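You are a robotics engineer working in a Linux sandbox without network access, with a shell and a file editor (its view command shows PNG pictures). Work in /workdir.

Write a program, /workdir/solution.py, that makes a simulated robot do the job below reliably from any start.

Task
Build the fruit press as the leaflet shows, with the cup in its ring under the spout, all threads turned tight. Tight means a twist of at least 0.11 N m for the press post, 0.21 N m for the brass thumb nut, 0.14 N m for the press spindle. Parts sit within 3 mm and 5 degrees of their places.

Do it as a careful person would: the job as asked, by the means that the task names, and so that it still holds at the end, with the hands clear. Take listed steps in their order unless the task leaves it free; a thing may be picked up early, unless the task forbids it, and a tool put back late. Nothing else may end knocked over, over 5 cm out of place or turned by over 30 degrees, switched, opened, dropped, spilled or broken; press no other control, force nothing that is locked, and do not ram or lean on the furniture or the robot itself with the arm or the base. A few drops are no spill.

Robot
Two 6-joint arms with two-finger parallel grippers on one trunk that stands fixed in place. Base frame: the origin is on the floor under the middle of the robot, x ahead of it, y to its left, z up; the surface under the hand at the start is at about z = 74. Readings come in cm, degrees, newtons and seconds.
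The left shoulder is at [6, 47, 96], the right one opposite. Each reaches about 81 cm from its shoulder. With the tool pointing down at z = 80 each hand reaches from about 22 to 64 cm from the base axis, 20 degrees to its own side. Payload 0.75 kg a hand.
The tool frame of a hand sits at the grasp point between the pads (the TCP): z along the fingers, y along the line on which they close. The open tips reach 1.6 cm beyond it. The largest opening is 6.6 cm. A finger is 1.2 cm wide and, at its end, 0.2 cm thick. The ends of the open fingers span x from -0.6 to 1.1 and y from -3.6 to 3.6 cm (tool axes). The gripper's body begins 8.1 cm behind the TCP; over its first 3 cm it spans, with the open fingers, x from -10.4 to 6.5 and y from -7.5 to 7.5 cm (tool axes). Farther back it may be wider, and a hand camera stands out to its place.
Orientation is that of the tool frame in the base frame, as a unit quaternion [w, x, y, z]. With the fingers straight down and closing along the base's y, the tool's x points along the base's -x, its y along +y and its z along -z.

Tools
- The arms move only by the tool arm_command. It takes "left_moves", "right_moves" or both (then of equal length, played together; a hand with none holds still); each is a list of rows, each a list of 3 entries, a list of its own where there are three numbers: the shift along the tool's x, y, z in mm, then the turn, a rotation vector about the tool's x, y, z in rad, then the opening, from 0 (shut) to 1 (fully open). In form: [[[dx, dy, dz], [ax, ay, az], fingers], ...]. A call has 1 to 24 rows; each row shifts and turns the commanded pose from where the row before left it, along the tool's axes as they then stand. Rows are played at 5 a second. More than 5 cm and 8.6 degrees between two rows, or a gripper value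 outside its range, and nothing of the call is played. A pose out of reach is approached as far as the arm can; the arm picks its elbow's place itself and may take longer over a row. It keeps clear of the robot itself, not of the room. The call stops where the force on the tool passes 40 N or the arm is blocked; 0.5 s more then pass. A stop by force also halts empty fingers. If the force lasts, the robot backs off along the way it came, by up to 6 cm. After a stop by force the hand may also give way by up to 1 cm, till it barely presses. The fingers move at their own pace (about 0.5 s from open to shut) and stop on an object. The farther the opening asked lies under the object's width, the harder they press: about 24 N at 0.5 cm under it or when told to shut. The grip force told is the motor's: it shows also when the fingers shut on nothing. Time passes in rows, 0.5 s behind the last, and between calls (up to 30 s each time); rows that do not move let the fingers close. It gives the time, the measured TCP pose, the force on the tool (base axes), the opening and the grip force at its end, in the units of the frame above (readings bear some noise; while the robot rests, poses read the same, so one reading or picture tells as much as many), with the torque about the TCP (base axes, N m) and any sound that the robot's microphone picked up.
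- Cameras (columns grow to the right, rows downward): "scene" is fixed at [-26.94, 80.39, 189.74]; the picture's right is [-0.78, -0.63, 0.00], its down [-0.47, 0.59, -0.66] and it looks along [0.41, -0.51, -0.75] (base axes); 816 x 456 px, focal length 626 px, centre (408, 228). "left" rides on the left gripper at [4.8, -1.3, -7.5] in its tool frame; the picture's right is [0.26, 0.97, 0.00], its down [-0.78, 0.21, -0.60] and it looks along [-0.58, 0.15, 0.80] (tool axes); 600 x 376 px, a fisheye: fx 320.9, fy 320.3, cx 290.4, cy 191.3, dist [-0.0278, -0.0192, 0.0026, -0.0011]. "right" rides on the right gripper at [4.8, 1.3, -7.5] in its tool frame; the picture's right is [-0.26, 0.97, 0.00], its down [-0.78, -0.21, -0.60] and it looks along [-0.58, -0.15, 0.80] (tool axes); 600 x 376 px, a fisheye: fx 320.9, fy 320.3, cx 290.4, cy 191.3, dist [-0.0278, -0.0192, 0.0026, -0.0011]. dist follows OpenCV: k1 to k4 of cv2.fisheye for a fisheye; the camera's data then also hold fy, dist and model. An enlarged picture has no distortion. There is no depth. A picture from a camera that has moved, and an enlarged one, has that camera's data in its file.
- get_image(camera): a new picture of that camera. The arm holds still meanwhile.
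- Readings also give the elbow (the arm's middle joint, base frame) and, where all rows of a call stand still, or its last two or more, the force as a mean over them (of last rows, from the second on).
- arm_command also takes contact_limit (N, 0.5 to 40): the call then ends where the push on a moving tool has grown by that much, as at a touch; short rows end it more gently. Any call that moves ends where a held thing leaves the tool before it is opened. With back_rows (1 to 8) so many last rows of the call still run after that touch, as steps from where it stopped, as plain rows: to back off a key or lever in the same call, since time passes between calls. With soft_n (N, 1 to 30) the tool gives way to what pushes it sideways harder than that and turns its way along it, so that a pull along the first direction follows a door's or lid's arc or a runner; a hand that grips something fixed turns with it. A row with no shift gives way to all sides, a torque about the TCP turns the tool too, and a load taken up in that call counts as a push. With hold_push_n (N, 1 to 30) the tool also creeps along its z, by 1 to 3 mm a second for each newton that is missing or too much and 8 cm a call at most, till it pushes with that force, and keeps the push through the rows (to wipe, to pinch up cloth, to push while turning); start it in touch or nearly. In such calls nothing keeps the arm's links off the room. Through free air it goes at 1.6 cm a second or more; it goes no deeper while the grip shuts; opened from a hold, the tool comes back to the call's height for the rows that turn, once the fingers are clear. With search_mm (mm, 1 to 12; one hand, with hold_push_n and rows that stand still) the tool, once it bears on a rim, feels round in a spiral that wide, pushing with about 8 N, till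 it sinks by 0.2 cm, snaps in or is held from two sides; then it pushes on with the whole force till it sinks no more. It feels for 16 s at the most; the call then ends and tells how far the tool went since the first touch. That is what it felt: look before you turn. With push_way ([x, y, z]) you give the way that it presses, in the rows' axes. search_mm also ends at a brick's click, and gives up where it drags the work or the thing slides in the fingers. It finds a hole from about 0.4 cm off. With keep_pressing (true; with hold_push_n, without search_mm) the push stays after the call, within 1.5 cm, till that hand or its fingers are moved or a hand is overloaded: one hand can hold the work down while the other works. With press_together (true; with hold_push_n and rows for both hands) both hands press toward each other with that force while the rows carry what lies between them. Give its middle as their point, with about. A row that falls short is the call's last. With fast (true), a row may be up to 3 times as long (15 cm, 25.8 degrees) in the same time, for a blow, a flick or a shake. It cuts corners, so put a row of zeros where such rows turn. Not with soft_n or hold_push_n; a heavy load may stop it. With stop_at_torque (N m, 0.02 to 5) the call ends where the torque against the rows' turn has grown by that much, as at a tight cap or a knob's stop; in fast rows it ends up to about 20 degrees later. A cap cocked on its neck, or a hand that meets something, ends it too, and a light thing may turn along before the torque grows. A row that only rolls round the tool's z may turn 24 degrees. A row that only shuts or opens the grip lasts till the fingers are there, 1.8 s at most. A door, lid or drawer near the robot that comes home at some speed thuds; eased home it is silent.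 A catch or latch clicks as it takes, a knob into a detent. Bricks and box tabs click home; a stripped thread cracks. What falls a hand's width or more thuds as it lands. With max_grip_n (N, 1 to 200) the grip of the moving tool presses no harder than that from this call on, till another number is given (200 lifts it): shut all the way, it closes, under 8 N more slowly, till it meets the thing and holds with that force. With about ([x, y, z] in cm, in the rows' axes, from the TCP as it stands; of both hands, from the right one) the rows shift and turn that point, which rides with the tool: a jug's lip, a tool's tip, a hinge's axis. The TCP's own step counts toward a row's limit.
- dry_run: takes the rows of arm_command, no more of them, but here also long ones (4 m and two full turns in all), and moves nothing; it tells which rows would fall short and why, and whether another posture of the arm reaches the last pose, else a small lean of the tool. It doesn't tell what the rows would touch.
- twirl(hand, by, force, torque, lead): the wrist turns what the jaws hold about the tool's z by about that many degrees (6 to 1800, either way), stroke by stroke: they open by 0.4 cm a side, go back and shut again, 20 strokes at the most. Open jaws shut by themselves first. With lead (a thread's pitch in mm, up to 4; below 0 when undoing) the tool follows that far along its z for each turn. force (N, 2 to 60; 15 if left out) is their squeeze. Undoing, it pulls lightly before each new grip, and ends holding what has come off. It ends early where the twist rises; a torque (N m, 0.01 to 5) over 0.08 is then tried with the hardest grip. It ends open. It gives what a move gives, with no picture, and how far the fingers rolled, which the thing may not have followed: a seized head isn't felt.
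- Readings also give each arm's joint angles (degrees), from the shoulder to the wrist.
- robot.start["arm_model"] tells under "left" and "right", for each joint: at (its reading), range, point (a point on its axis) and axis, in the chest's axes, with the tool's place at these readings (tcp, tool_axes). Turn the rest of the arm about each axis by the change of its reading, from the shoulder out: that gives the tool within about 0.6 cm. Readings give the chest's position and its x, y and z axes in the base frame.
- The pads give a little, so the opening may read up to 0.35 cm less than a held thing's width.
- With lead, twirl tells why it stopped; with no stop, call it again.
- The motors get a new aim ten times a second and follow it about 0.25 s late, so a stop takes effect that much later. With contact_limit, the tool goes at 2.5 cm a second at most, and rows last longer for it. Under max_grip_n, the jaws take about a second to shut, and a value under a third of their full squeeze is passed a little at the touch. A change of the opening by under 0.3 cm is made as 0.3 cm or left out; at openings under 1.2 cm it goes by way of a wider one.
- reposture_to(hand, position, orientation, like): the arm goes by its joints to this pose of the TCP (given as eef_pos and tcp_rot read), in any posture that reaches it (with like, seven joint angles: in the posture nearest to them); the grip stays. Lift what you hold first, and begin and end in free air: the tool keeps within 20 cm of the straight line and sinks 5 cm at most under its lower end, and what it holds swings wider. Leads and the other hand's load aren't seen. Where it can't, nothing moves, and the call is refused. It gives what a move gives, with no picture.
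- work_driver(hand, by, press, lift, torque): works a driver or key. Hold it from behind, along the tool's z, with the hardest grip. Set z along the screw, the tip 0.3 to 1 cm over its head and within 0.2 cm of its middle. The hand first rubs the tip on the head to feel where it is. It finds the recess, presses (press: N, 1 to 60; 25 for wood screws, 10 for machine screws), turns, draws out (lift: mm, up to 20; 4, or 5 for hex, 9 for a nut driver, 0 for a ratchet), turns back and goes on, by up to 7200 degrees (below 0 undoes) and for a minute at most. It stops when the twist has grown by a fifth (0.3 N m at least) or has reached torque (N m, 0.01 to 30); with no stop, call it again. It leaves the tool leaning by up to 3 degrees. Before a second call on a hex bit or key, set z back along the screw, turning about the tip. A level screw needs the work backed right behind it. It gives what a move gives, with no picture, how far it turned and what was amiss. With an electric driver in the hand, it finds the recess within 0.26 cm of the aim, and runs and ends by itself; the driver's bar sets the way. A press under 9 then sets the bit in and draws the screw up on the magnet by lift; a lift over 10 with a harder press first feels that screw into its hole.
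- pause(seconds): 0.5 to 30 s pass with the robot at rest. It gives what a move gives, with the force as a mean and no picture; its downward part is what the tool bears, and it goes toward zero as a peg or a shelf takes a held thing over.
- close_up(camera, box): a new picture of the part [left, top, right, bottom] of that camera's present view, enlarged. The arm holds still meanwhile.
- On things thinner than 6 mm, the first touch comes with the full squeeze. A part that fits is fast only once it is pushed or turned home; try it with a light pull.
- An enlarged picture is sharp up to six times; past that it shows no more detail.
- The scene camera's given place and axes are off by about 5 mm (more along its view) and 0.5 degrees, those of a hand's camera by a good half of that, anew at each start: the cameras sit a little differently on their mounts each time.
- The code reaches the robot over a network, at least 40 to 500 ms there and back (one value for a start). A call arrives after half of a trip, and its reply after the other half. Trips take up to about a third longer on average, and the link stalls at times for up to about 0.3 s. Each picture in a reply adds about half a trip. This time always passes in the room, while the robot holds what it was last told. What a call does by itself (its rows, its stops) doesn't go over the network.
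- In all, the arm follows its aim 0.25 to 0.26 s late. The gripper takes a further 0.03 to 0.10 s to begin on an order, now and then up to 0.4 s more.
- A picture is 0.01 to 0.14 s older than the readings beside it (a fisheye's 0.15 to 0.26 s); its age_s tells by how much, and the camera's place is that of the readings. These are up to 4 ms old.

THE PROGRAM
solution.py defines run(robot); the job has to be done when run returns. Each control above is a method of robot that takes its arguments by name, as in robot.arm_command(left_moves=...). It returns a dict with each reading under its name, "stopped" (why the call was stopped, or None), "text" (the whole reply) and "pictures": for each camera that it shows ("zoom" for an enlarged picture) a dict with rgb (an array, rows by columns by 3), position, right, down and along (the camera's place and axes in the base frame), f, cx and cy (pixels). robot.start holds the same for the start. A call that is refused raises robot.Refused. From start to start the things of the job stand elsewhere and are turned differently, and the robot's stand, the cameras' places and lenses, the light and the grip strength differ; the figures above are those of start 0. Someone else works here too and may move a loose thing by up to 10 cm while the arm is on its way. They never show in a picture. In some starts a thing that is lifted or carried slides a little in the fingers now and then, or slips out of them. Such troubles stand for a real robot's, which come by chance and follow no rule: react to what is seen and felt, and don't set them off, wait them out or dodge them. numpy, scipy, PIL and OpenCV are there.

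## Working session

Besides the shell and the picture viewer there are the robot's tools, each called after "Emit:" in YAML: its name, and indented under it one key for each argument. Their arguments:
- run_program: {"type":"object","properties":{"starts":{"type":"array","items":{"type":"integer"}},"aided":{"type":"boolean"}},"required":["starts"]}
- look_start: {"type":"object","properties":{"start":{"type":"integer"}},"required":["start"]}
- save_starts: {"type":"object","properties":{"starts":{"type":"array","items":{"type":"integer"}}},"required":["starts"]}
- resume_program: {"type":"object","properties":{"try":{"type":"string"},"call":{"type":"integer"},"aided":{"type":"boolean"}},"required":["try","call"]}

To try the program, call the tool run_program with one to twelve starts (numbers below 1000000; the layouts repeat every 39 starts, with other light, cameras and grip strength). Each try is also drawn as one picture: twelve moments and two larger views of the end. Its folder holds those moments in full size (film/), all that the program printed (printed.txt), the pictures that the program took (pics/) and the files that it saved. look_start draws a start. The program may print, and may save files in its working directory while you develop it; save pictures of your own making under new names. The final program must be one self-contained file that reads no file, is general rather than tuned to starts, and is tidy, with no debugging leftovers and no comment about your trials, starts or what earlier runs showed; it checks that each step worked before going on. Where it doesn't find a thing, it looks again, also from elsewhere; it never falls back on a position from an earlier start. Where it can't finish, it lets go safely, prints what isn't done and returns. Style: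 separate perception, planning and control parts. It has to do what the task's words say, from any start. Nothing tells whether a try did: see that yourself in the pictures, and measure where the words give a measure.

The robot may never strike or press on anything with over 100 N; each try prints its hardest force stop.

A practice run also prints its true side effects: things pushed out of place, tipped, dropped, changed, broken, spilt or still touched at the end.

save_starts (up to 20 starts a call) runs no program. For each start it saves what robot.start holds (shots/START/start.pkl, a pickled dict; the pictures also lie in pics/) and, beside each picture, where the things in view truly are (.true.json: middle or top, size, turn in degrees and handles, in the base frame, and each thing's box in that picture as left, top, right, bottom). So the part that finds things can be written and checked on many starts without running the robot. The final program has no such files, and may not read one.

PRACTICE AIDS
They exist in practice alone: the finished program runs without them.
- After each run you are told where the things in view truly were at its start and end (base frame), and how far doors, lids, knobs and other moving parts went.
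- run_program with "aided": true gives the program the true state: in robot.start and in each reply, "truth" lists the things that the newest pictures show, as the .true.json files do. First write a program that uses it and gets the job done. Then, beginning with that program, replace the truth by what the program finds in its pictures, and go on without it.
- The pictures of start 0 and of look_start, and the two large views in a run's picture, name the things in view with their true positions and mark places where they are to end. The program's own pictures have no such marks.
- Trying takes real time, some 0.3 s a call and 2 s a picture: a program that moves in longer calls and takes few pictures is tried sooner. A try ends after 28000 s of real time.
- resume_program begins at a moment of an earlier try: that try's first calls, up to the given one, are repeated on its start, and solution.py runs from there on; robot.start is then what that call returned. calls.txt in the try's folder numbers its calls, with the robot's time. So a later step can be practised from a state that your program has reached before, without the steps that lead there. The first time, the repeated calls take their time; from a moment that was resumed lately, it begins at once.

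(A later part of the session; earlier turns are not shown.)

```bash
cd /workdir; cat src/d_vision.py
```

```text
# ======================================================================================================================
# Perception: from pictures to poses
# ======================================================================================================================

Fit = namedtuple("Fit", "pose information support seen")


class Picture:
    """A pinhole picture, the pose of its camera, and what is known to stand in the way."""

    def __init__(self, data):
        self.rgb = data["rgb"]
        self.stated = pose(data["position"], squared_up(np.stack([data["right"], data["down"], data["along"]], 1)))
        self.camera = self.stated
        self.focal, self.centre = data["f"], np.array([data["cx"], data["cy"]]) - 0.5
        self.size = np.array(self.rgb.shape[1::-1])
        self.covered = np.zeros(self.rgb.shape[:2], np.uint8)
        self.hiders = []
        self.light = cv2.GaussianBlur((self.rgb / np.float32(128)) ** np.float32(2.2), (0, 0), 0.8)

    def pixels(self, points):
        """Where points that are given in the camera's frame lie in the picture."""
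        return points[..., :2] / points[..., 2:].clip(0.3) * self.focal + self.centre

    def cover(self, corners, margin):
        """Marks the hull of some points, given in the camera's frame, as hiding what lies behind it."""
        hull = cv2.convexHull(self.pixels(corners).clip(-2e4, 2e4).astype(np.int32))
        cv2.fillConvexPoly(self.covered, hull, 1)
        cv2.polylines(self.covered, [hull], True, 1, 2 * max(1, round(margin)))

    def shows(self, frame, points, solids=()):
        """Which points of a part with this pose and these solids can be seen."""
        local = moved(inv(self.camera) @ frame, points)
        pixels = self.pixels(local)
        shown = (local[:, 2] > 1) & (pixels > 4).all(1) & (pixels < self.size - 5).all(1)
        shown[shown] = self.covered[pixels[shown, 1].astype(int), pixels[shown, 0].astype(int)] == 0
        obstacles = placed(frame, solids) + self.hiders
        if obstacles and shown.any():
            shown[shown] = ~Solids(obstacles).hide(self.camera[:3, 3], moved(frame, points[shown]))
        return shown

    def colours(self):
        """How well each pixel passes for each colour that the parts have, from 0 to 255."""
        rgb = cv2.GaussianBlur(self.rgb, (0, 0), 1.0).astype(np.float32) + 4
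        ratios = np.log(rgb[..., :2] / rgb[..., 1:])
        grey = (np.abs(ratios).max(2) < 0.2) & (rgb[..., 1] > 70) & (self.covered == 0)
        bench = np.median(rgb[grey], 0) if grey.sum() > 500 else np.full(3, 130.0)
        red, green, blue = np.moveaxis(np.log(rgb / bench), 2, 0)

        def above(value, low, high):
            return ((value - low) / (high - low)).clip(0, 1).astype(np.float32)

        warm, reddish = above(red - blue, 0.2, 0.4), above(red - 3 * green + 2 * blue, -0.2, 0.1)
        bright = above(np.maximum(red, green), -0.65, -0.4)
        shares = {"red": warm * reddish, "wood": warm * (1 - reddish), "plain": 1 - warm, "light": bright,
                  "metal": (1 - warm) * above(cv2.dilate(green, np.ones((3, 3))), -0.45, -0.05),
                  "dark": (1 - warm) * (1 - bright), "paper": above(red - blue, 0.04, 0.1) * above(blue, -0.6, -0.4)}
        return {name: (255 * share).astype(np.uint8) for name, share in shares.items()}

    def profiles(self, pixels, normals, signs, steps):
        """Along the normal of each pixel: how steeply the light changes, and the contrast where that peaks."""
        profile = 0
        for aside in (-1.5, 0, 1.5):
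            at = (pixels + aside * normals[:, ::-1] * [1, -1])[:, None] + normals[:, None] * steps[:, None]
            profile = profile + cv2.remap(self.light, at.astype(np.float32), None, cv2.INTER_LINEAR,
                                          borderMode=cv2.BORDER_REPLICATE) / 3
        slope = np.gradient(profile, steps[1] - steps[0], axis=1)
        strength = np.where(signs[:, None] * slope[..., 0] < 0, 0, norm(slope, axis=2))
        peak = np.zeros(strength.shape, bool)
        peak[:, 1:-1] = (strength[:, 1:-1] >= strength[:, 2:]) & (strength[:, 1:-1] >= strength[:, :-2])
        return strength, peak * strength / np.sqrt(profile.mean(2) + 0.02) * 64

    def edges_across(self, pixels, normals, signs, reach):
        """For each pixel the offset along its normal to the likeliest edge within reach, and that edge's contrast."""
        steps = np.arange(-reach - 0.5, reach + 0.51, 0.5)
        strength, contrast = self.profiles(pixels, normals, signs, steps)
        best = (np.sqrt(contrast) * np.exp(-0.8 * (steps / reach) ** 2)).argmax(1).clip(1, len(steps) - 2)
        before, at, after = (strength[np.arange(len(pixels)), best + k] for k in (-1, 0, 1))
        offsets = steps[best] + (0.25 * (before - after) / np.minimum(before - 2 * at + after, -1e-6)).clip(-0.5, 0.5)
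        return offsets, contrast[np.arange(len(pixels)), best]


def sureness(contrast):
    return ((contrast - 2) / 6).clip(0, 1)


def projected(pictures, shape, frame):
    """The visible edges of a posed shape: for each picture their pixels, normals and signs, and for all of them
    how they move along their normals with a twist of the shape."""
    outlines, rates = [], [np.zeros((0, 6))]
    for picture in pictures:
        view = inv(picture.camera) @ frame
        points, ways, signs = shape.outline(inv(view)[:3, 3])
        shown = picture.shows(frame, points, shape.solids)
        if shown.any():
            points, local = points[shown], moved(view, points[shown])
            pixels = picture.pixels(local)
            along = picture.pixels(local + 0.01 * ways[shown] @ view[:3, :3].T) - pixels
            normals = along[:, ::-1] * [1, -1] / (norm(along, axis=1, keepdims=True) + 1e-12)
            pull = np.c_[normals, -(normals * local[:, :2]).sum(1) / local[:, 2]] * picture.focal / local[:, 2:] @ view[:3, :3]
            outlines.append((picture, pixels, normals, signs[shown]))
            rates.append(np.c_[pull, np.cross(points, pull)])
    return outlines, np.vstack(rates)


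def likely_twists(pictures, shape, guess, doubt, count):
    """Draws twists of a guessed pose from their covariance and breeds those that put most edges on the pictures'."""
    outlines, rates = projected(pictures, shape, guess)
    if len(rates) < 8:
        return [np.zeros(6)]
    scatter = math.sqrt(np.einsum("ni,ij,nj->n", rates, doubt, rates).mean())
    reach, random = int(min(150, 4 * scatter + 6)), np.random.default_rng(0)
    merit = np.vstack([np.sqrt(sureness(picture.profiles(*outline, np.arange(-reach, reach + 1.0))[1]))
                       for picture, *outline in outlines]).astype(np.float32)
    chosen = random.permutation(len(rates))[:220]
    rates, merit = rates[chosen], merit[chosen]
    prior, metric = inv(doubt), rates.T @ rates / len(rates)
    twists = np.vstack([np.zeros(6), 1.3 * random.multivariate_normal(np.zeros(6), doubt, 3000)])
    for blur in np.geomspace(max(2.0, scatter / 3.5), 1.5, 4):
        soft = np.max([np.roll(merit, k, 1) * (1 - (k / (1.8 * blur)) ** 2) for k in range(-int(1.8 * blur), int(1.8 * blur) + 1)], 0)
        soft -= 0.7 * soft.mean(1, keepdims=True)
        columns = (twists @ rates.T + reach + 0.5).astype(int).clip(0, 2 * reach)
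        scores = soft[np.arange(len(rates)), columns].mean(1) - np.einsum("ni,ij,nj->n", twists, prior, twists) / 250
        best = twists[np.argsort(-scores)[:60]]
        steps = random.multivariate_normal(np.zeros(6), inv(4 * prior + 10 * metric / blur ** 2), (24, len(best)))
        twists = np.vstack([best, *(best + steps)])
    distinct = [best[0]]
    for twist in best:
        if len(distinct) < count and all((twist - other) @ metric @ (twist - other) > 6 for other in distinct):
            distinct.append(twist)
    return distinct


def refine(pictures, shape, guess, prior, frame):
    """Moves a shape from a pose that is nearly right till its edges lie on the pictures'."""
    for reach in (6, 4.5, 3.5, 2.5, 2):
        outlines, rates = projected(pictures, shape, frame)
        if not outlines:
            return Fit(frame, np.zeros((6, 6)), 0.0, 0)
        offsets, contrast = np.hstack([picture.edges_across(*outline, reach) for picture, *outline in outlines])
        twist, known = np.zeros(6), to_twist(inv(guess) @ frame)
        for width in (0.7, 0.45, 0.3):
            trust = sureness(contrast) / (1 + ((offsets - rates @ twist) / (width * reach)) ** 2) ** 2 / (0.45 * reach) ** 2
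            information = rates.T @ (rates * trust[:, None])
            twist = np.linalg.solve(information + prior, rates.T @ (trust * offsets) - prior @ known)
        frame = frame @ from_twist(twist)
    agreeing = np.sqrt(sureness(contrast)) * np.exp(-0.5 * ((offsets - rates @ twist) / 0.8) ** 2)
    return Fit(frame, information, agreeing.mean(), len(offsets))


def fit_shape(pictures, shape, guess, doubt):
    """The pose in which a shape agrees best with some pictures, given a guess and the covariance of its twist."""
    prior = inv(doubt)

    def merit(fit):
        twist = to_twist(inv(guess) @ fit.pose)
        return fit.support - twist @ prior @ twist / 250

    fits = []
    for twist in likely_twists(pictures, shape, guess, doubt, 3):
        if not fits or max(fit.support for fit in fits) < 0.8:
            fits.append(refine(pictures, shape, guess, prior, guess @ from_twist(twist)))
    return max(fits, key=merit)


def colour_support(picture, shape, frame, unseen=0.0):
    """The share of a posed shape's visible spots that have their colour, for the colour that does worst."""
    points, shares = np.array([point for _, point in shape.spots]), {}
    pixels = picture.pixels(moved(inv(picture.camera) @ frame, points)).round().astype(int)
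    for (colour, _), (x, y), shown in zip(shape.spots, pixels, picture.shows(frame, points)):
        if shown:
            shares.setdefault(colour, []).append(picture.colours[colour][y, x] / 255)
    return min(map(np.mean, shares.values()), default=unseen)


def likely_places(picture, shape, area, yaws=None, level=TABLE, cell=0.3, count=4):
    """Poses at which an upright shape may stand in the area (middle, half sizes), judged by key edges and colours.

    The picture is laid flat at each height that matters, so that moving the shape only shifts its pattern."""
    keys = shape.keys[np.linspace(0, len(shape.keys) - 1, min(len(shape.keys), 110)).astype(int)]
    spots = np.array([point for _, point in shape.spots])
    border = int(norm(np.vstack([keys[:, :2], spots[:, :2]]), axis=1).max() / cell) + 2
    middle, half = np.asarray(area[0][:2]), (np.ones(2) * area[1] / cell).astype(int)
    x, y = np.meshgrid(*(middle[i] + cell * np.arange(-half[i] - border, half[i] + border + 1) for i in (0, 1)))
    soft = cv2.GaussianBlur(picture.rgb, (0, 0), max(0.5, 0.45 * cell * picture.focal / norm(picture.camera[:3, 3] - [*middle, level])))
    layers = {}

    def layer(z):
        if z not in layers:
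            at = picture.pixels(moved(inv(picture.camera), np.stack([x, y, 0 * x + level + z], -1))).astype(np.float32)
            hidden = cv2.dilate(cv2.remap(picture.covered, at, None, cv2.INTER_NEAREST, borderValue=1), np.ones((3, 3)))
            flat = cv2.remap(soft, at, None, cv2.INTER_LINEAR).astype(np.float32)
            slopes = cv2.Sobel(flat, -1, 1, 0) / 8, cv2.Sobel(flat, -1, 0, 1) / 8
            across = [np.abs(slopes[1] * math.cos(a) - slopes[0] * math.sin(a)).max(2) for a in np.arange(8) * np.pi / 8]
            maps = {k: cv2.GaussianBlur((across[k] - across[k - 4]) / (across[k] + across[k - 4] + 4), (0, 0), 0.6)
                    for k in range(8)}
            maps.update({name: cv2.remap(picture.colours[name], at, None, cv2.INTER_LINEAR) / np.float32(255) - 0.7
                         for name in {name for name, _ in shape.spots}})
            layers[z] = {name: np.where(hidden, np.float32(0), values) for name, values in maps.items()}
        return layers[z]

    yaws = (np.arange(0, shape.period, 4.0) if shape.period else [0.0]) if yaws is None else yaws
    scores = np.zeros((len(yaws), 2 * half[1] + 1, 2 * half[0] + 1), np.float32)
    for score, yaw in zip(scores, yaws):
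        ways = np.round((np.degrees(np.arctan2(keys[:, 4], keys[:, 3])) + yaw) / 22.5).astype(int) % 8
        for points, names in ((keys[:, :3], ways), (spots, [name for name, _ in shape.spots])):
            total = np.zeros_like(score)
            for (u, v), z, name in zip(np.round(moved(turn("z", yaw), points)[:, :2] / cell).astype(int) + border,
                                       np.round(points[:, 2] * 2) / 2, names):
                total += layer(z)[name][v:v + score.shape[0], u:u + score.shape[1]]
            score += total / len(points)
    best, turned, places = scores.max(0), scores.argmax(0), []
    for _ in range(count):
        v, u = np.unravel_index(best.argmax(), best.shape)
        if best[v, u] > 0:
            places.append((best[v, u], standing(*(middle + cell * ([u, v] - half)), level, yaws[turned[v, u]])))
        cv2.circle(best, (int(u), int(v)), int(1.5 / cell), -1.0, -1)
    return places


def fisheye_slopes(lens, pixels):
    """The directions, as slopes against the camera's axis, in which pixels of a hand's camera look."""
    plain = (pixels - [lens["cx"], lens["cy"]]) / [lens["f"], lens["fy"]]
    bent = angle = norm(plain, axis=-1, keepdims=True) + 1e-9
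    for _ in range(6):
        angle = bent / np.polyval([*lens["dist"][::-1], 1], angle ** 2)
    return plain / bent * np.tan(angle)


class Zoom:
    """Chooses the box of a hand's camera whose enlargement, the square round its corners, holds a given field."""

    def __init__(self, lens):
        height, width = lens["rgb"].shape[:2]
        columns = [span for span in itertools.combinations(range(0, width + 1, 20), 2) if span[1] - span[0] >= 80]
        rows = [span for span in itertools.combinations(range(0, height + 1, 25), 2) if span[1] - span[0] >= 50]
        self.boxes = np.array([(left, top, right, bottom) for left, right in columns for top, bottom in rows])
        slopes = fisheye_slopes(lens, self.boxes[:, [[0, 1], [2, 1], [0, 3], [2, 3]]])
        self.middles, self.halves = (slopes.min(1) + slopes.max(1)) / 2, np.ptp(slopes, axis=1).max(1) / 2

    def box_for(self, points, margin):
        slopes = (points[:, :2] / points[:, 2:].clip(0.3)).clip(-2, 2)
        needed = np.maximum(self.middles - slopes.min(0), slopes.max(0) - self.middles).max(1) + margin
        return self.boxes[(self.halves + 8 * (needed - self.halves).clip(0)).argmin()].tolist()


Sighting = namedtuple("Sighting", "hand joints press whitening")


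class Calibration:
    """Where the press stands, and by how much both arms are off their drawing.

    All of it is solved together from the poses in which the hands' cameras have seen the press."""

    DOUBT = np.r_[12, 12, 0.03, 2, np.tile([1.2, 0.6, 0.6, 3.5, 2, 3.5, 0.3, 0.3, 0.6, 0.005, 0.005, 0.005,
                                            0.25, 0.3, 0.2, 0.005, 0.005, 0.002], 2)]
    OWN = {"left": slice(4, 22), "right": slice(22, 40)}
    SLACK = spread(0.05, 0.1)

    def __init__(self, mounts):
        self.chains, self.sightings = {hand: Chain(hand, mount) for hand, mount in mounts.items()}, []
        self.expected = np.r_[48, 5, TABLE, np.zeros(37)]
        self.values, self.covariance = self.expected.copy(), np.diag(self.DOUBT ** 2)

    @property
    def press(self):
        return standing(*self.values[:4])

    def expect(self, place, within):
        self.values[:2] = self.expected[:2] = place
        self.covariance[[0, 1], [0, 1]] = within ** 2

    def _misses(self, hand, joints, seen):
        """How far off the press is expected from where a camera sees it, and how that changes with each value."""
        chain, own = Chain(hand, self.chains[hand].stated_mount), self.OWN[hand]

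        def miss(values):
            return to_twist(inv(chain.adjust(values[own]).camera(joints) @ seen) @ standing(*values[:4]))

        at, steps = miss(self.values), np.diag(1e-4 * self.DOUBT)
        rates = np.zeros(at.shape + self.values.shape)
        for k in np.r_[0:4, own]:
            rates[..., k] = (miss(self.values + steps[k]) - at) / steps[k, k]
        return at, rates

    def doubt(self, hand, joints):
        """The covariance of the press's pose, as a hand's camera will see it at these joint readings."""
        seen = inv(self.chains[hand].camera(joints)) @ self.press
        rates, carry = self._misses(hand, joints, seen)[1], adjoint(inv(seen))
        return rates @ self.covariance @ rates.T + carry @ self.SLACK @ carry.T

    def add(self, hand, joints, seen, information):
        """Takes in a sighting, in place of those from much the same posture."""
        carry = adjoint(inv(seen))
        noise = inv(information / 4 + inv(spread(10, 30))) + carry @ self.SLACK @ carry.T
        self.sightings = [s for s in self.sightings if s.hand != hand or np.abs(s.joints - joints).max() > 3]
        self.sightings.append(Sighting(hand, joints, seen, np.linalg.cholesky(inv(noise)).T))
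        groups = [(hand, *(np.array([s[k] for s in self.sightings if s.hand == hand]) for k in (1, 2, 3)))
                  for hand in sorted({s.hand for s in self.sightings})]
        for softness in (np.inf, 8.0, 4.0):
            misses = [(whitening, *self._misses(hand, joints, seen)) for hand, joints, seen, whitening in groups]
            at = np.vstack([np.einsum("nij,nj->ni", whitening, miss) for whitening, miss, _ in misses])
            rates = np.vstack([whitening @ rates for whitening, _, rates in misses])
            trust = 1 / (1 + (at ** 2).sum(1) / softness ** 2)
            self.covariance = inv(np.einsum("n,nij,nik->jk", trust, rates, rates) + np.diag(self.DOUBT ** -2.0))
            self.values = self.values - self.covariance @ (np.einsum("n,nij,ni->j", trust, rates, at)
                                                           + (self.values - self.expected) / self.DOUBT ** 2)
        for hand, chain in self.chains.items():
            chain.adjust(self.values[self.OWN[hand]])
```

```bash
cd /workdir; cat src/e_scene.py
```

```text
# ======================================================================================================================
# Perception: what is where
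# ======================================================================================================================

class Part:
    """A thing of the job. It stands free at a pose, or has a seat in a rack or the press, or is held in a hand.

    If it is missing, it has only the pose at which it was last seen."""

    def __init__(self, name, shape):
        self.name, self.shape = name, shape
        self.pose = self.rack = self.seat = self.target = self.taken_at = self.last_seen = None

    @property
    def solids(self):
        return [] if self.pose is None else placed(self.pose, self.shape.solids)


class Top(namedtuple("Top", "level low high")):
    """A level area, between its lowest and highest corner."""

    def has(self, place):
        return (self.low < place[:2]).all() and (place[:2] < self.high).all()

    def around(self, place, within):
        return self._replace(low=np.maximum(self.low, place[:2] - within), high=np.minimum(self.high, place[:2] + within))


class World:
    """All that is known about the bench."""

    def __init__(self, calibration):
        self.calibration = calibration
        self.base = Part("base", BASE)
        self.stave_rack, self.post_rack = Part("stave rack", STAVE_RACK), Part("post rack", POST_RACK)
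        self.staves = self._racked("stave", STAVE, self.stave_rack, STAVE_SEATS)
        self.posts = self._racked("post", POST, self.post_rack, POST_SEATS)
        self.nuts = self._racked("nut", NUT, self.post_rack, NUT_SEATS)
        self.hoop, self.ram, self.yoke = Part("hoop", HOOP), Part("ram", RAM), Part("yoke", YOKE)
        self.spindle, self.cup, self.leaflet = Part("spindle", SPINDLE), Part("cup", CUP), Part("leaflet", LEAFLET)
        self.loose = [self.stave_rack, self.post_rack, self.hoop, self.ram, self.yoke, self.cup, self.leaflet, self.spindle]
        self.parts = [self.base, *self.loose, *self.staves, *self.posts, *self.nuts]
        self.surveyed = False

    @staticmethod
    def _racked(name, shape, rack, seats):
        parts = [Part(f"{name} {k + 1}", shape) for k in range(len(seats))]
        for part, seat in zip(parts, seats):
            part.rack, part.seat = rack, seat
        return parts

    @property
    def press(self):
        return self.calibration.press

    def contents(self, rack):
        return [part for part in self.parts if part.rack is rack]

    def shape_of(self, part):
        """A part's shape with whatever stands in it."""
        return part.shape.joined([(inner.shape, inner.seat) for inner in self.contents(part)])

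    def put(self, part, frame):
        part.pose = frame
        for inner in self.contents(part):
            inner.pose = None if frame is None else frame @ inner.seat

    def build_in(self, part, seat, target):
        part.rack, part.seat, part.pose, part.target = self.base, seat, self.press @ seat, target

    def take_out(self, part, frame):
        """Takes note that a part is in no seat, but has this pose."""
        part.rack = part.seat = part.target = None
        self.put(part, frame)

    def settle(self, part, frame, target):
        """Takes note of where a part is seen, in its place or not."""
        self.take_out(part, frame)
        if target.holds(part.shape, inv(self.press) @ frame):
            self.build_in(part, inv(self.press) @ frame, target)

    def lose(self, part, frame):
        part.last_seen = frame
        self.take_out(part, None)

    @property
    def missing(self):
        return [part for part in self.parts if part.last_seen is not None]

    def seated(self, target):
        return next((part for part in self.parts if part.target is target), None)

    def supply(self, shape):
        """The parts of a shape that are still to be built in; one that has come out of its rack goes first."""
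        parts = [part for part in self.parts if part.shape is shape and not part.target]
        return [part for part in parts if not part.rack][:1] or parts

    def part_solids(self, without=()):
        self.put(self.base, self.press)
        return [solid for part in self.parts if part not in without for solid in part.solids]

    def tops(self):
        """The level tops on which loose parts may rest, the bench first."""
        middle = self.press[:2, 3]
        tops = [Top(TABLE, middle - [25, 63], middle + [40, 63]), Top(TABLE + BOARD_TOP, middle - [19, 17], middle + [13, 17])]
        if self.surveyed:
            racks = [corners_of(rack.solids[0]) for rack in (self.stave_rack, self.post_rack)]
            tops += [Top(rack[:, 2].max(), rack[:, :2].min(0) - 2, rack[:, :2].max(0) + 2) for rack in racks]
            tops.append(Top(TABLE + SLOT_TOP, middle - 10, middle + 10))
        return tops

    def obstacles(self, without=()):
        """Everything that an arm has to keep off, with all the room that parts not yet found might fill."""
        x, y = self.press[:2, 3]
        solids = room_solids(self.press) + self.part_solids(without)
        solids += [tube(17, (0, 14), frame=standing(*part.last_seen[:2, 3], TABLE)) for part in self.missing]
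        if not self.surveyed:
            solids.append(block((0, 200), both(200), (0, TABLE + 17)))
        if self.leaflet.pose is None:
            solids.append(block((x + 17, 200), (y - 60, y + 5), (0, TABLE + 27)))
        return solids


Finding = namedtuple("Finding", "pose support share")
NOTHING = Finding(np.eye(4), 0.0, 0.0)
UPRIGHT, LYING, FOUND = spread([0.6, 0.6, 0.12], [0.3, 0.3, 3]), spread([0.6, 0.6, 0.5], [10, 6, 4]), 0.42

# How far a load may be from where the fingers took it, ever wider: its slide, its lean toward a pad and its swing.
LOAD_DOUBTS = (0.25, 1.2, 3), (0.3, 1.2, 7), (0.6, 3, 14), (0.8, 5, 25)


def footprint(picture, top):
    """The middle and half sizes of the piece of a top that a picture shows, or None."""
    cells = np.stack(grid(*(np.arange(top.low[i], top.high[i] + 1, 2.0) for i in (0, 1)), top.level + 2), 1)
    cells = cells[picture.shows(np.eye(4), cells), :2]
    return ((cells.min(0) + cells.max(0)) / 2, np.ptp(cells, axis=0) / 2 + 3) if len(cells) > 12 else None


def finding_in(picture, shape, guess, doubt):
    """How well a shape, fitted near a guess, agrees with the edges and colours of one picture."""
    fit = fit_shape([picture], shape, guess, doubt)
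    share = fit.seen / len(shape.edges)
    return Finding(fit.pose, fit.support * min(1, 0.2 + colour_support(picture, shape, fit.pose)), share * (fit.seen >= 20))


def confirmed(pictures, shape, guess, doubt):
    """Fits a shape in each picture by itself, as the cameras' poses disagree a little, and blends what they find."""
    findings = [finding_in(picture, shape, guess, doubt) for picture in pictures]
    supports, shares = np.array([finding[1:] for finding in findings]).T
    weights = shares * supports ** 4 + 1e-9
    twist = weights @ to_twist(inv(guess) @ np.array([finding.pose for finding in findings])) / weights.sum()
    return Finding(guess @ from_twist(twist), shares ** 2 @ supports / ((shares ** 2).sum() + 0.02), shares.sum())


def find_shape(pictures, shape, tops, taken=(), doubt=UPRIGHT, yaws=None):
    """The pose on one of some tops, clear of some solids, at which a shape agrees best with some pictures."""
    leads, taken, balls = [], Solids(taken), balls_in(shape.solids)
    for picture, top in itertools.product(pictures, tops):
        area = footprint(picture, top)
        leads += [(score, frame, picture) for score, frame in (likely_places(picture, shape, area, yaws, top.level, count=3) if area else ())
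                  if top.has(frame[:3, 3]) and taken.clearance(moved(frame, balls[:, :3])[None], balls[:, 3], 1) > -1.3]
    findings = [finding_in(picture, shape, guess, doubt) for _, guess, picture in sorted(leads, key=lambda lead: -lead[0])[:10]]
    distinct = []
    for finding in sorted(findings, key=lambda finding: -finding.support * finding.share / (finding.share + 0.1)):
        if len(distinct) < 3 and all(norm(finding.pose[:3, 3] - other[:3, 3]) > 1.5 for other in distinct):
            distinct.append(finding.pose)
    return max((confirmed(pictures, shape, guess, doubt) for guess in distinct), key=lambda found: found.support, default=NOTHING)


class Eyes:
    """Takes pictures with the hands' cameras and keeps the calibration and the world up to date with them."""

    def __init__(self, robot, world, arms):
        self.robot, self.world, self.arms, self.calibration = robot, world, arms, world.calibration
        self.zoom = Zoom(robot.start["pictures"]["left"])
        self.scene = self.press_in_scene = None

    def _aim(self, picture, without=()):
        """Gives a picture its camera's true pose and all that may hide something from it, but for some parts."""
        without = [inner for part in without for inner in (part, *self.world.contents(part))]
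        if picture.anchored is None:
            picture.camera = self.arms[picture.hand].chain.camera(picture.joints)
        else:
            picture.camera = self.world.press @ picture.anchored
        picture.hiders = picture.robot_solids + room_solids(self.world.press)[1:2] + self.world.part_solids(without)
        picture.hiders += [solid for part, solids in picture.loads if part not in without for solid in solids]
        return picture

    def photograph(self, hand, points, margin=0.04, without=()):
        """An enlarged picture that holds some points."""
        arm, mount = self.arms[hand], self.arms[hand].chain.mount
        box = self.zoom.box_for(moved(inv(arm.tool @ mount), points), margin)
        picture = Picture(self.robot.close_up(camera=hand, box=box)["pictures"]["zoom"])
        picture.hand, picture.joints, picture.anchored = hand, arm.joints, None
        for sign in (1, -1):
            picture.cover(moved(inv(mount), finger_corners(arm.width, sign, (1.7, -4.4, -5.6))), 0.012 * picture.focal)
        picture.robot_solids = [solid for other in self.arms.values() if other is not arm
                                for solid in other.solids]
        picture.loads = [(other.load, other.load_solids) for other in self.arms.values() if other.load]
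        return self._aim(picture, without)

    def _from_scene(self, data):
        """A picture of the scene camera, with the arms covered up."""
        picture = Picture(data)
        for solid in (solid for arm in self.arms.values() for solid in arm.solids):
            picture.cover(moved(inv(picture.camera), corners_of(solid)), 1)
        picture.hand, picture.robot_solids, picture.loads = "scene", [], []
        return picture

    def overview(self, reply):
        """Finds the press roughly in the picture of the scene camera. Tells whether that worked."""
        self.scene = self._from_scene(reply["pictures"]["scene"])
        found = find_shape([self.scene], BASE, [Top(TABLE, (25, -25), (72, 35))], doubt=spread([1, 1, 0.3], [0.4, 0.4, 3]),
                           yaws=np.arange(-20, 21, 4.0))
        if found.support > 0.25:
            self.calibration.expect(found.pose[:2, 3], 2.0 if found.support > 0.55 else 4.0)
        return found.support > 0.55

    def align_scene(self):
        """Measures where the scene camera takes the press to be, once the press's true place is known."""
        self.press_in_scene = press = self.world.press
        fit = fit_shape([self.overlook(press[:3, 3], 18)], BASE, press, spread([1.5, 1.5, 0.7], [0.4, 0.4, 1]))
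        note("scene", support=fit.support, err=to_twist(inv(press) @ fit.pose))
        if fit.support > 0.5:
            self.press_in_scene = fit.pose

    def overlook(self, place, within):
        """An enlarged piece of the scene camera's view that shows the bench round a place."""
        points = corners_of(block(both(within), both(within), (0, within), standing(*place[:2], TABLE)))
        pixels = self.scene.pixels(moved(inv(self.scene.stated), points)).clip(0, self.scene.size).astype(int)
        box = [*pixels.min(0).tolist(), *pixels.max(0).tolist()]
        picture = self._from_scene(self.robot.close_up(camera="scene", box=box)["pictures"]["zoom"])
        picture.anchored = inv(self.press_in_scene) @ picture.stated
        return picture

    def sight_press(self, hand):
        """Looks at the press and calibrates with it. Tells whether it was seen."""
        calibration, arm = self.calibration, self.arms[hand]
        doubt = calibration.doubt(hand, arm.joints)
        off = math.sqrt(np.trace(doubt[:3, :3])) + 10 * math.sqrt(np.trace(doubt[3:, 3:]))
        corners = [corners_of(solid) for solid in BASE.solids if off > 0.3 or solid[0][2, 3] > 2]
        picture = self.photograph(hand, moved(calibration.press, np.vstack(corners)), 0.02 + min(0.3, off / 50), [self.world.base])
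        fit = fit_shape([picture], BASE, calibration.press, 2 * doubt)
        if fit.support < 0.7 and off > 0.25:
            area, yaws = (calibration.press[:3, 3], min(30, 3 + 2 * off)), yaw_of(calibration.press) + np.arange(-9, 10, 3.0)
            leads = [lead for lift in (-3, -1.5, 0, 1.5, 3) for lead in likely_places(picture, BASE, area, yaws, TABLE + lift, 0.4, 2)]
            fits = [fit_shape([picture], BASE, guess, spread(1, 3)) for _, guess in sorted(leads, key=lambda lead: -lead[0])[:3]]
            fit = max([fit, *fits], key=lambda fit: fit.support * (fit.seen >= 60))
        note("press", hand, off=off, support=fit.support, seen=fit.seen, err=to_twist(inv(calibration.press) @ fit.pose) * [1, 1, 1, 57, 57, 57], show=(picture, BASE, fit.pose), quiet=off < 0.3 and fit.support > 0.7)
        if fit.seen < 60 or fit.support < (0.7 if off > 0.25 else 0.55):
            return False
        calibration.add(hand, arm.joints, inv(picture.camera) @ fit.pose, fit.information)
        return True

    def at_press(self, hand, points):
        """A close picture of some points by the press, its camera anchored to the press as it shows there."""
        world, picture = self.world, self.photograph(hand, points, 0.15, [self.world.base])
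        shape, doubt = world.shape_of(world.base), self.calibration.doubt(hand, picture.joints)
        fit = fit_shape([picture], shape, world.press, 3 * doubt)
        note("anchor", hand, support=fit.support, seen=fit.seen, err=to_twist(inv(world.press) @ fit.pose) * [1, 1, 1, 57, 57, 57], show=(picture, shape, fit.pose))
        if fit.seen >= 40 and fit.support > 0.45:
            seen = inv(picture.camera) @ fit.pose
            if fit.support > 0.6:
                self.calibration.add(hand, picture.joints, seen, fit.information)
            picture.anchored = inv(seen)
        return picture

    def measure(self, part, pictures, guess, doubts):
        """The pose of a part that is about where it is guessed to be, or None. A wider doubt has to pay off."""
        pictures, fit = [self._aim(picture, [part]) for picture in pictures], None
        for doubt in doubts:
            if fit is None or fit.support < 0.75:
                wider = fit_shape(pictures, part.shape, guess, doubt)
                fit = wider if fit is None or (wider.support > fit.support + 0.05 and wider.seen > 0.7 * fit.seen) else fit
        for picture in pictures:
            note("measure", part.name, picture.hand, support=fit.support, seen=fit.seen, err=to_twist(inv(guess) @ fit.pose) * [1, 1, 1, 57, 57, 57], show=(picture, part.shape, fit.pose))
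        return fit.pose if fit.seen >= 12 and fit.support > part.shape.least_support else None

    def measure_load(self, arm, pictures):
        """Measures how a hand holds its load. Tells whether the load was seen."""
        guess, pads = arm.load_pose, arm.tool @ shift(PAD_MIDDLE, 0, 1.0)
        seen = self.measure(arm.load, pictures, guess, [spread_about(guess, pads, [slide, 0.1, slide], [lean, swing, 1.2])
                                                        for slide, lean, swing in LOAD_DOUBTS])
        if seen is not None:
            arm.in_tool = inv(arm.tool) @ seen
        return seen is not None

    def locate(self, hand, part):
        """Looks closely at a part, and at the rack that it stands in. Tells whether it is still about there."""
        world = self.world
        picture = self.photograph(hand, moved(part.pose, part.shape.corners), 0.25 if part.rack else 0.1)
        if part.rack:
            stages = [(part.rack, world.shape_of(part.rack), [0.6, 0.6, 0.12], [0.3, 0.3, 3]),
                      (part, part.shape, [0.1, 0.1, 0.05], [1.5, 1.5, 2])]
        elif lean_of(part.pose) < 20:
            stages = [(part, part.shape, [0.6, 0.6, 0.12], [1, 1, 3])]
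        else:
            stages = [(part, part.shape, [0.4, 0.4, 0.08], [1, 1, 3])]
        for seen, shape, shifts, degrees in stages:
            doubt = spread_about(seen.pose, pose(moved(seen.pose, seen.shape.middle)), shifts, degrees)
            fit = fit_shape([self._aim(picture, [seen])], shape, seen.pose, doubt)
            note("locate", seen.name, support=fit.support, colour=colour_support(picture, seen.shape, fit.pose), seen=fit.seen, err=to_twist(inv(seen.pose) @ fit.pose) * [1, 1, 1, 57, 57, 57], show=(picture, shape, fit.pose))
            if (fit.seen < 12 or fit.support < seen.shape.least_support - 0.05
                    or colour_support(picture, seen.shape, fit.pose, unseen=1.0) < seen.shape.least_colour):
                return False
            world.put(seen, fit.pose)
        return True

    def locate_load(self, arm, holder):
        """The pose at which one hand's camera sees the other hand's load, or None."""
        guess, part = holder.load_pose, holder.load
        picture = self.photograph(arm.hand, moved(guess, part.shape.corners), 0.1)
        return self.measure(part, [picture], guess, [spread_about(guess, holder.tool, shifts, degrees)
                                                     for shifts, degrees in ((0.3, 2), (0.5, 5))])

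    def scan(self, hand):
        """A wide picture of what lies beyond the fingers."""
        return self.photograph(hand, moved(self.arms[hand].chain.camera(self.arms[hand].joints), [(-0.65, -1.1, 1), (0.65, 0.2, 1)]), 0)

    def search(self, part, pictures, near=None, guesses=()):
        """The pose at which some pictures show a loose part: at a guessed one, near a place or anywhere; or None."""
        world = self.world
        tops = [top if near is None else top.around(near, 16) for top in world.tops()]
        pictures, taken = [self._aim(picture, [part]) for picture in pictures], world.part_solids([part, *world.contents(part)])
        findings = [confirmed(pictures, part.shape, guess, spread([0.4, 0.4, 0.4], [2, 2, 3])) for guess in guesses]
        if part is world.spindle:
            findings.append(self._racked_spindle(pictures))
        else:
            yaws = np.arange(-40, 41, 2.0) if part is world.leaflet else None
            findings.append(find_shape(pictures, world.shape_of(part), tops if world.surveyed else tops[:1], taken, yaws=yaws))
        for rest in part.shape.rests if world.surveyed or part is world.spindle else ():
            found = find_shape(pictures, part.shape.laid(rest), tops, taken, LYING)
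            findings.append(found._replace(pose=found.pose @ rest))
        found = max(findings, key=lambda found: found.support)
        note("search", part.name, supports=np.array([f.support for f in findings]), at=found.pose[:3, 3], yaw=yaw_of(found.pose), lean=lean_of(found.pose), show=(pictures[-1], part.shape, found.pose) if world.surveyed else None)
        return found.pose if found.support > FOUND else None

    def _racked_spindle(self, pictures):
        if self.world.post_rack.pose is None:
            return NOTHING
        upright, doubt = self.world.post_rack.pose @ SPINDLE_SEAT, spread([0.4, 0.4, 0.15], [1, 1, 10])
        picture = max(pictures, key=lambda picture: picture.shows(upright, SPINDLE.edges[:, :3]).sum())
        turned = [finding_in(picture, SPINDLE, upright @ turn("z", yaw), doubt) for yaw in range(0, 180, 20)]
        return confirmed(pictures, SPINDLE, max(turned, key=lambda found: found.support).pose, doubt)
```

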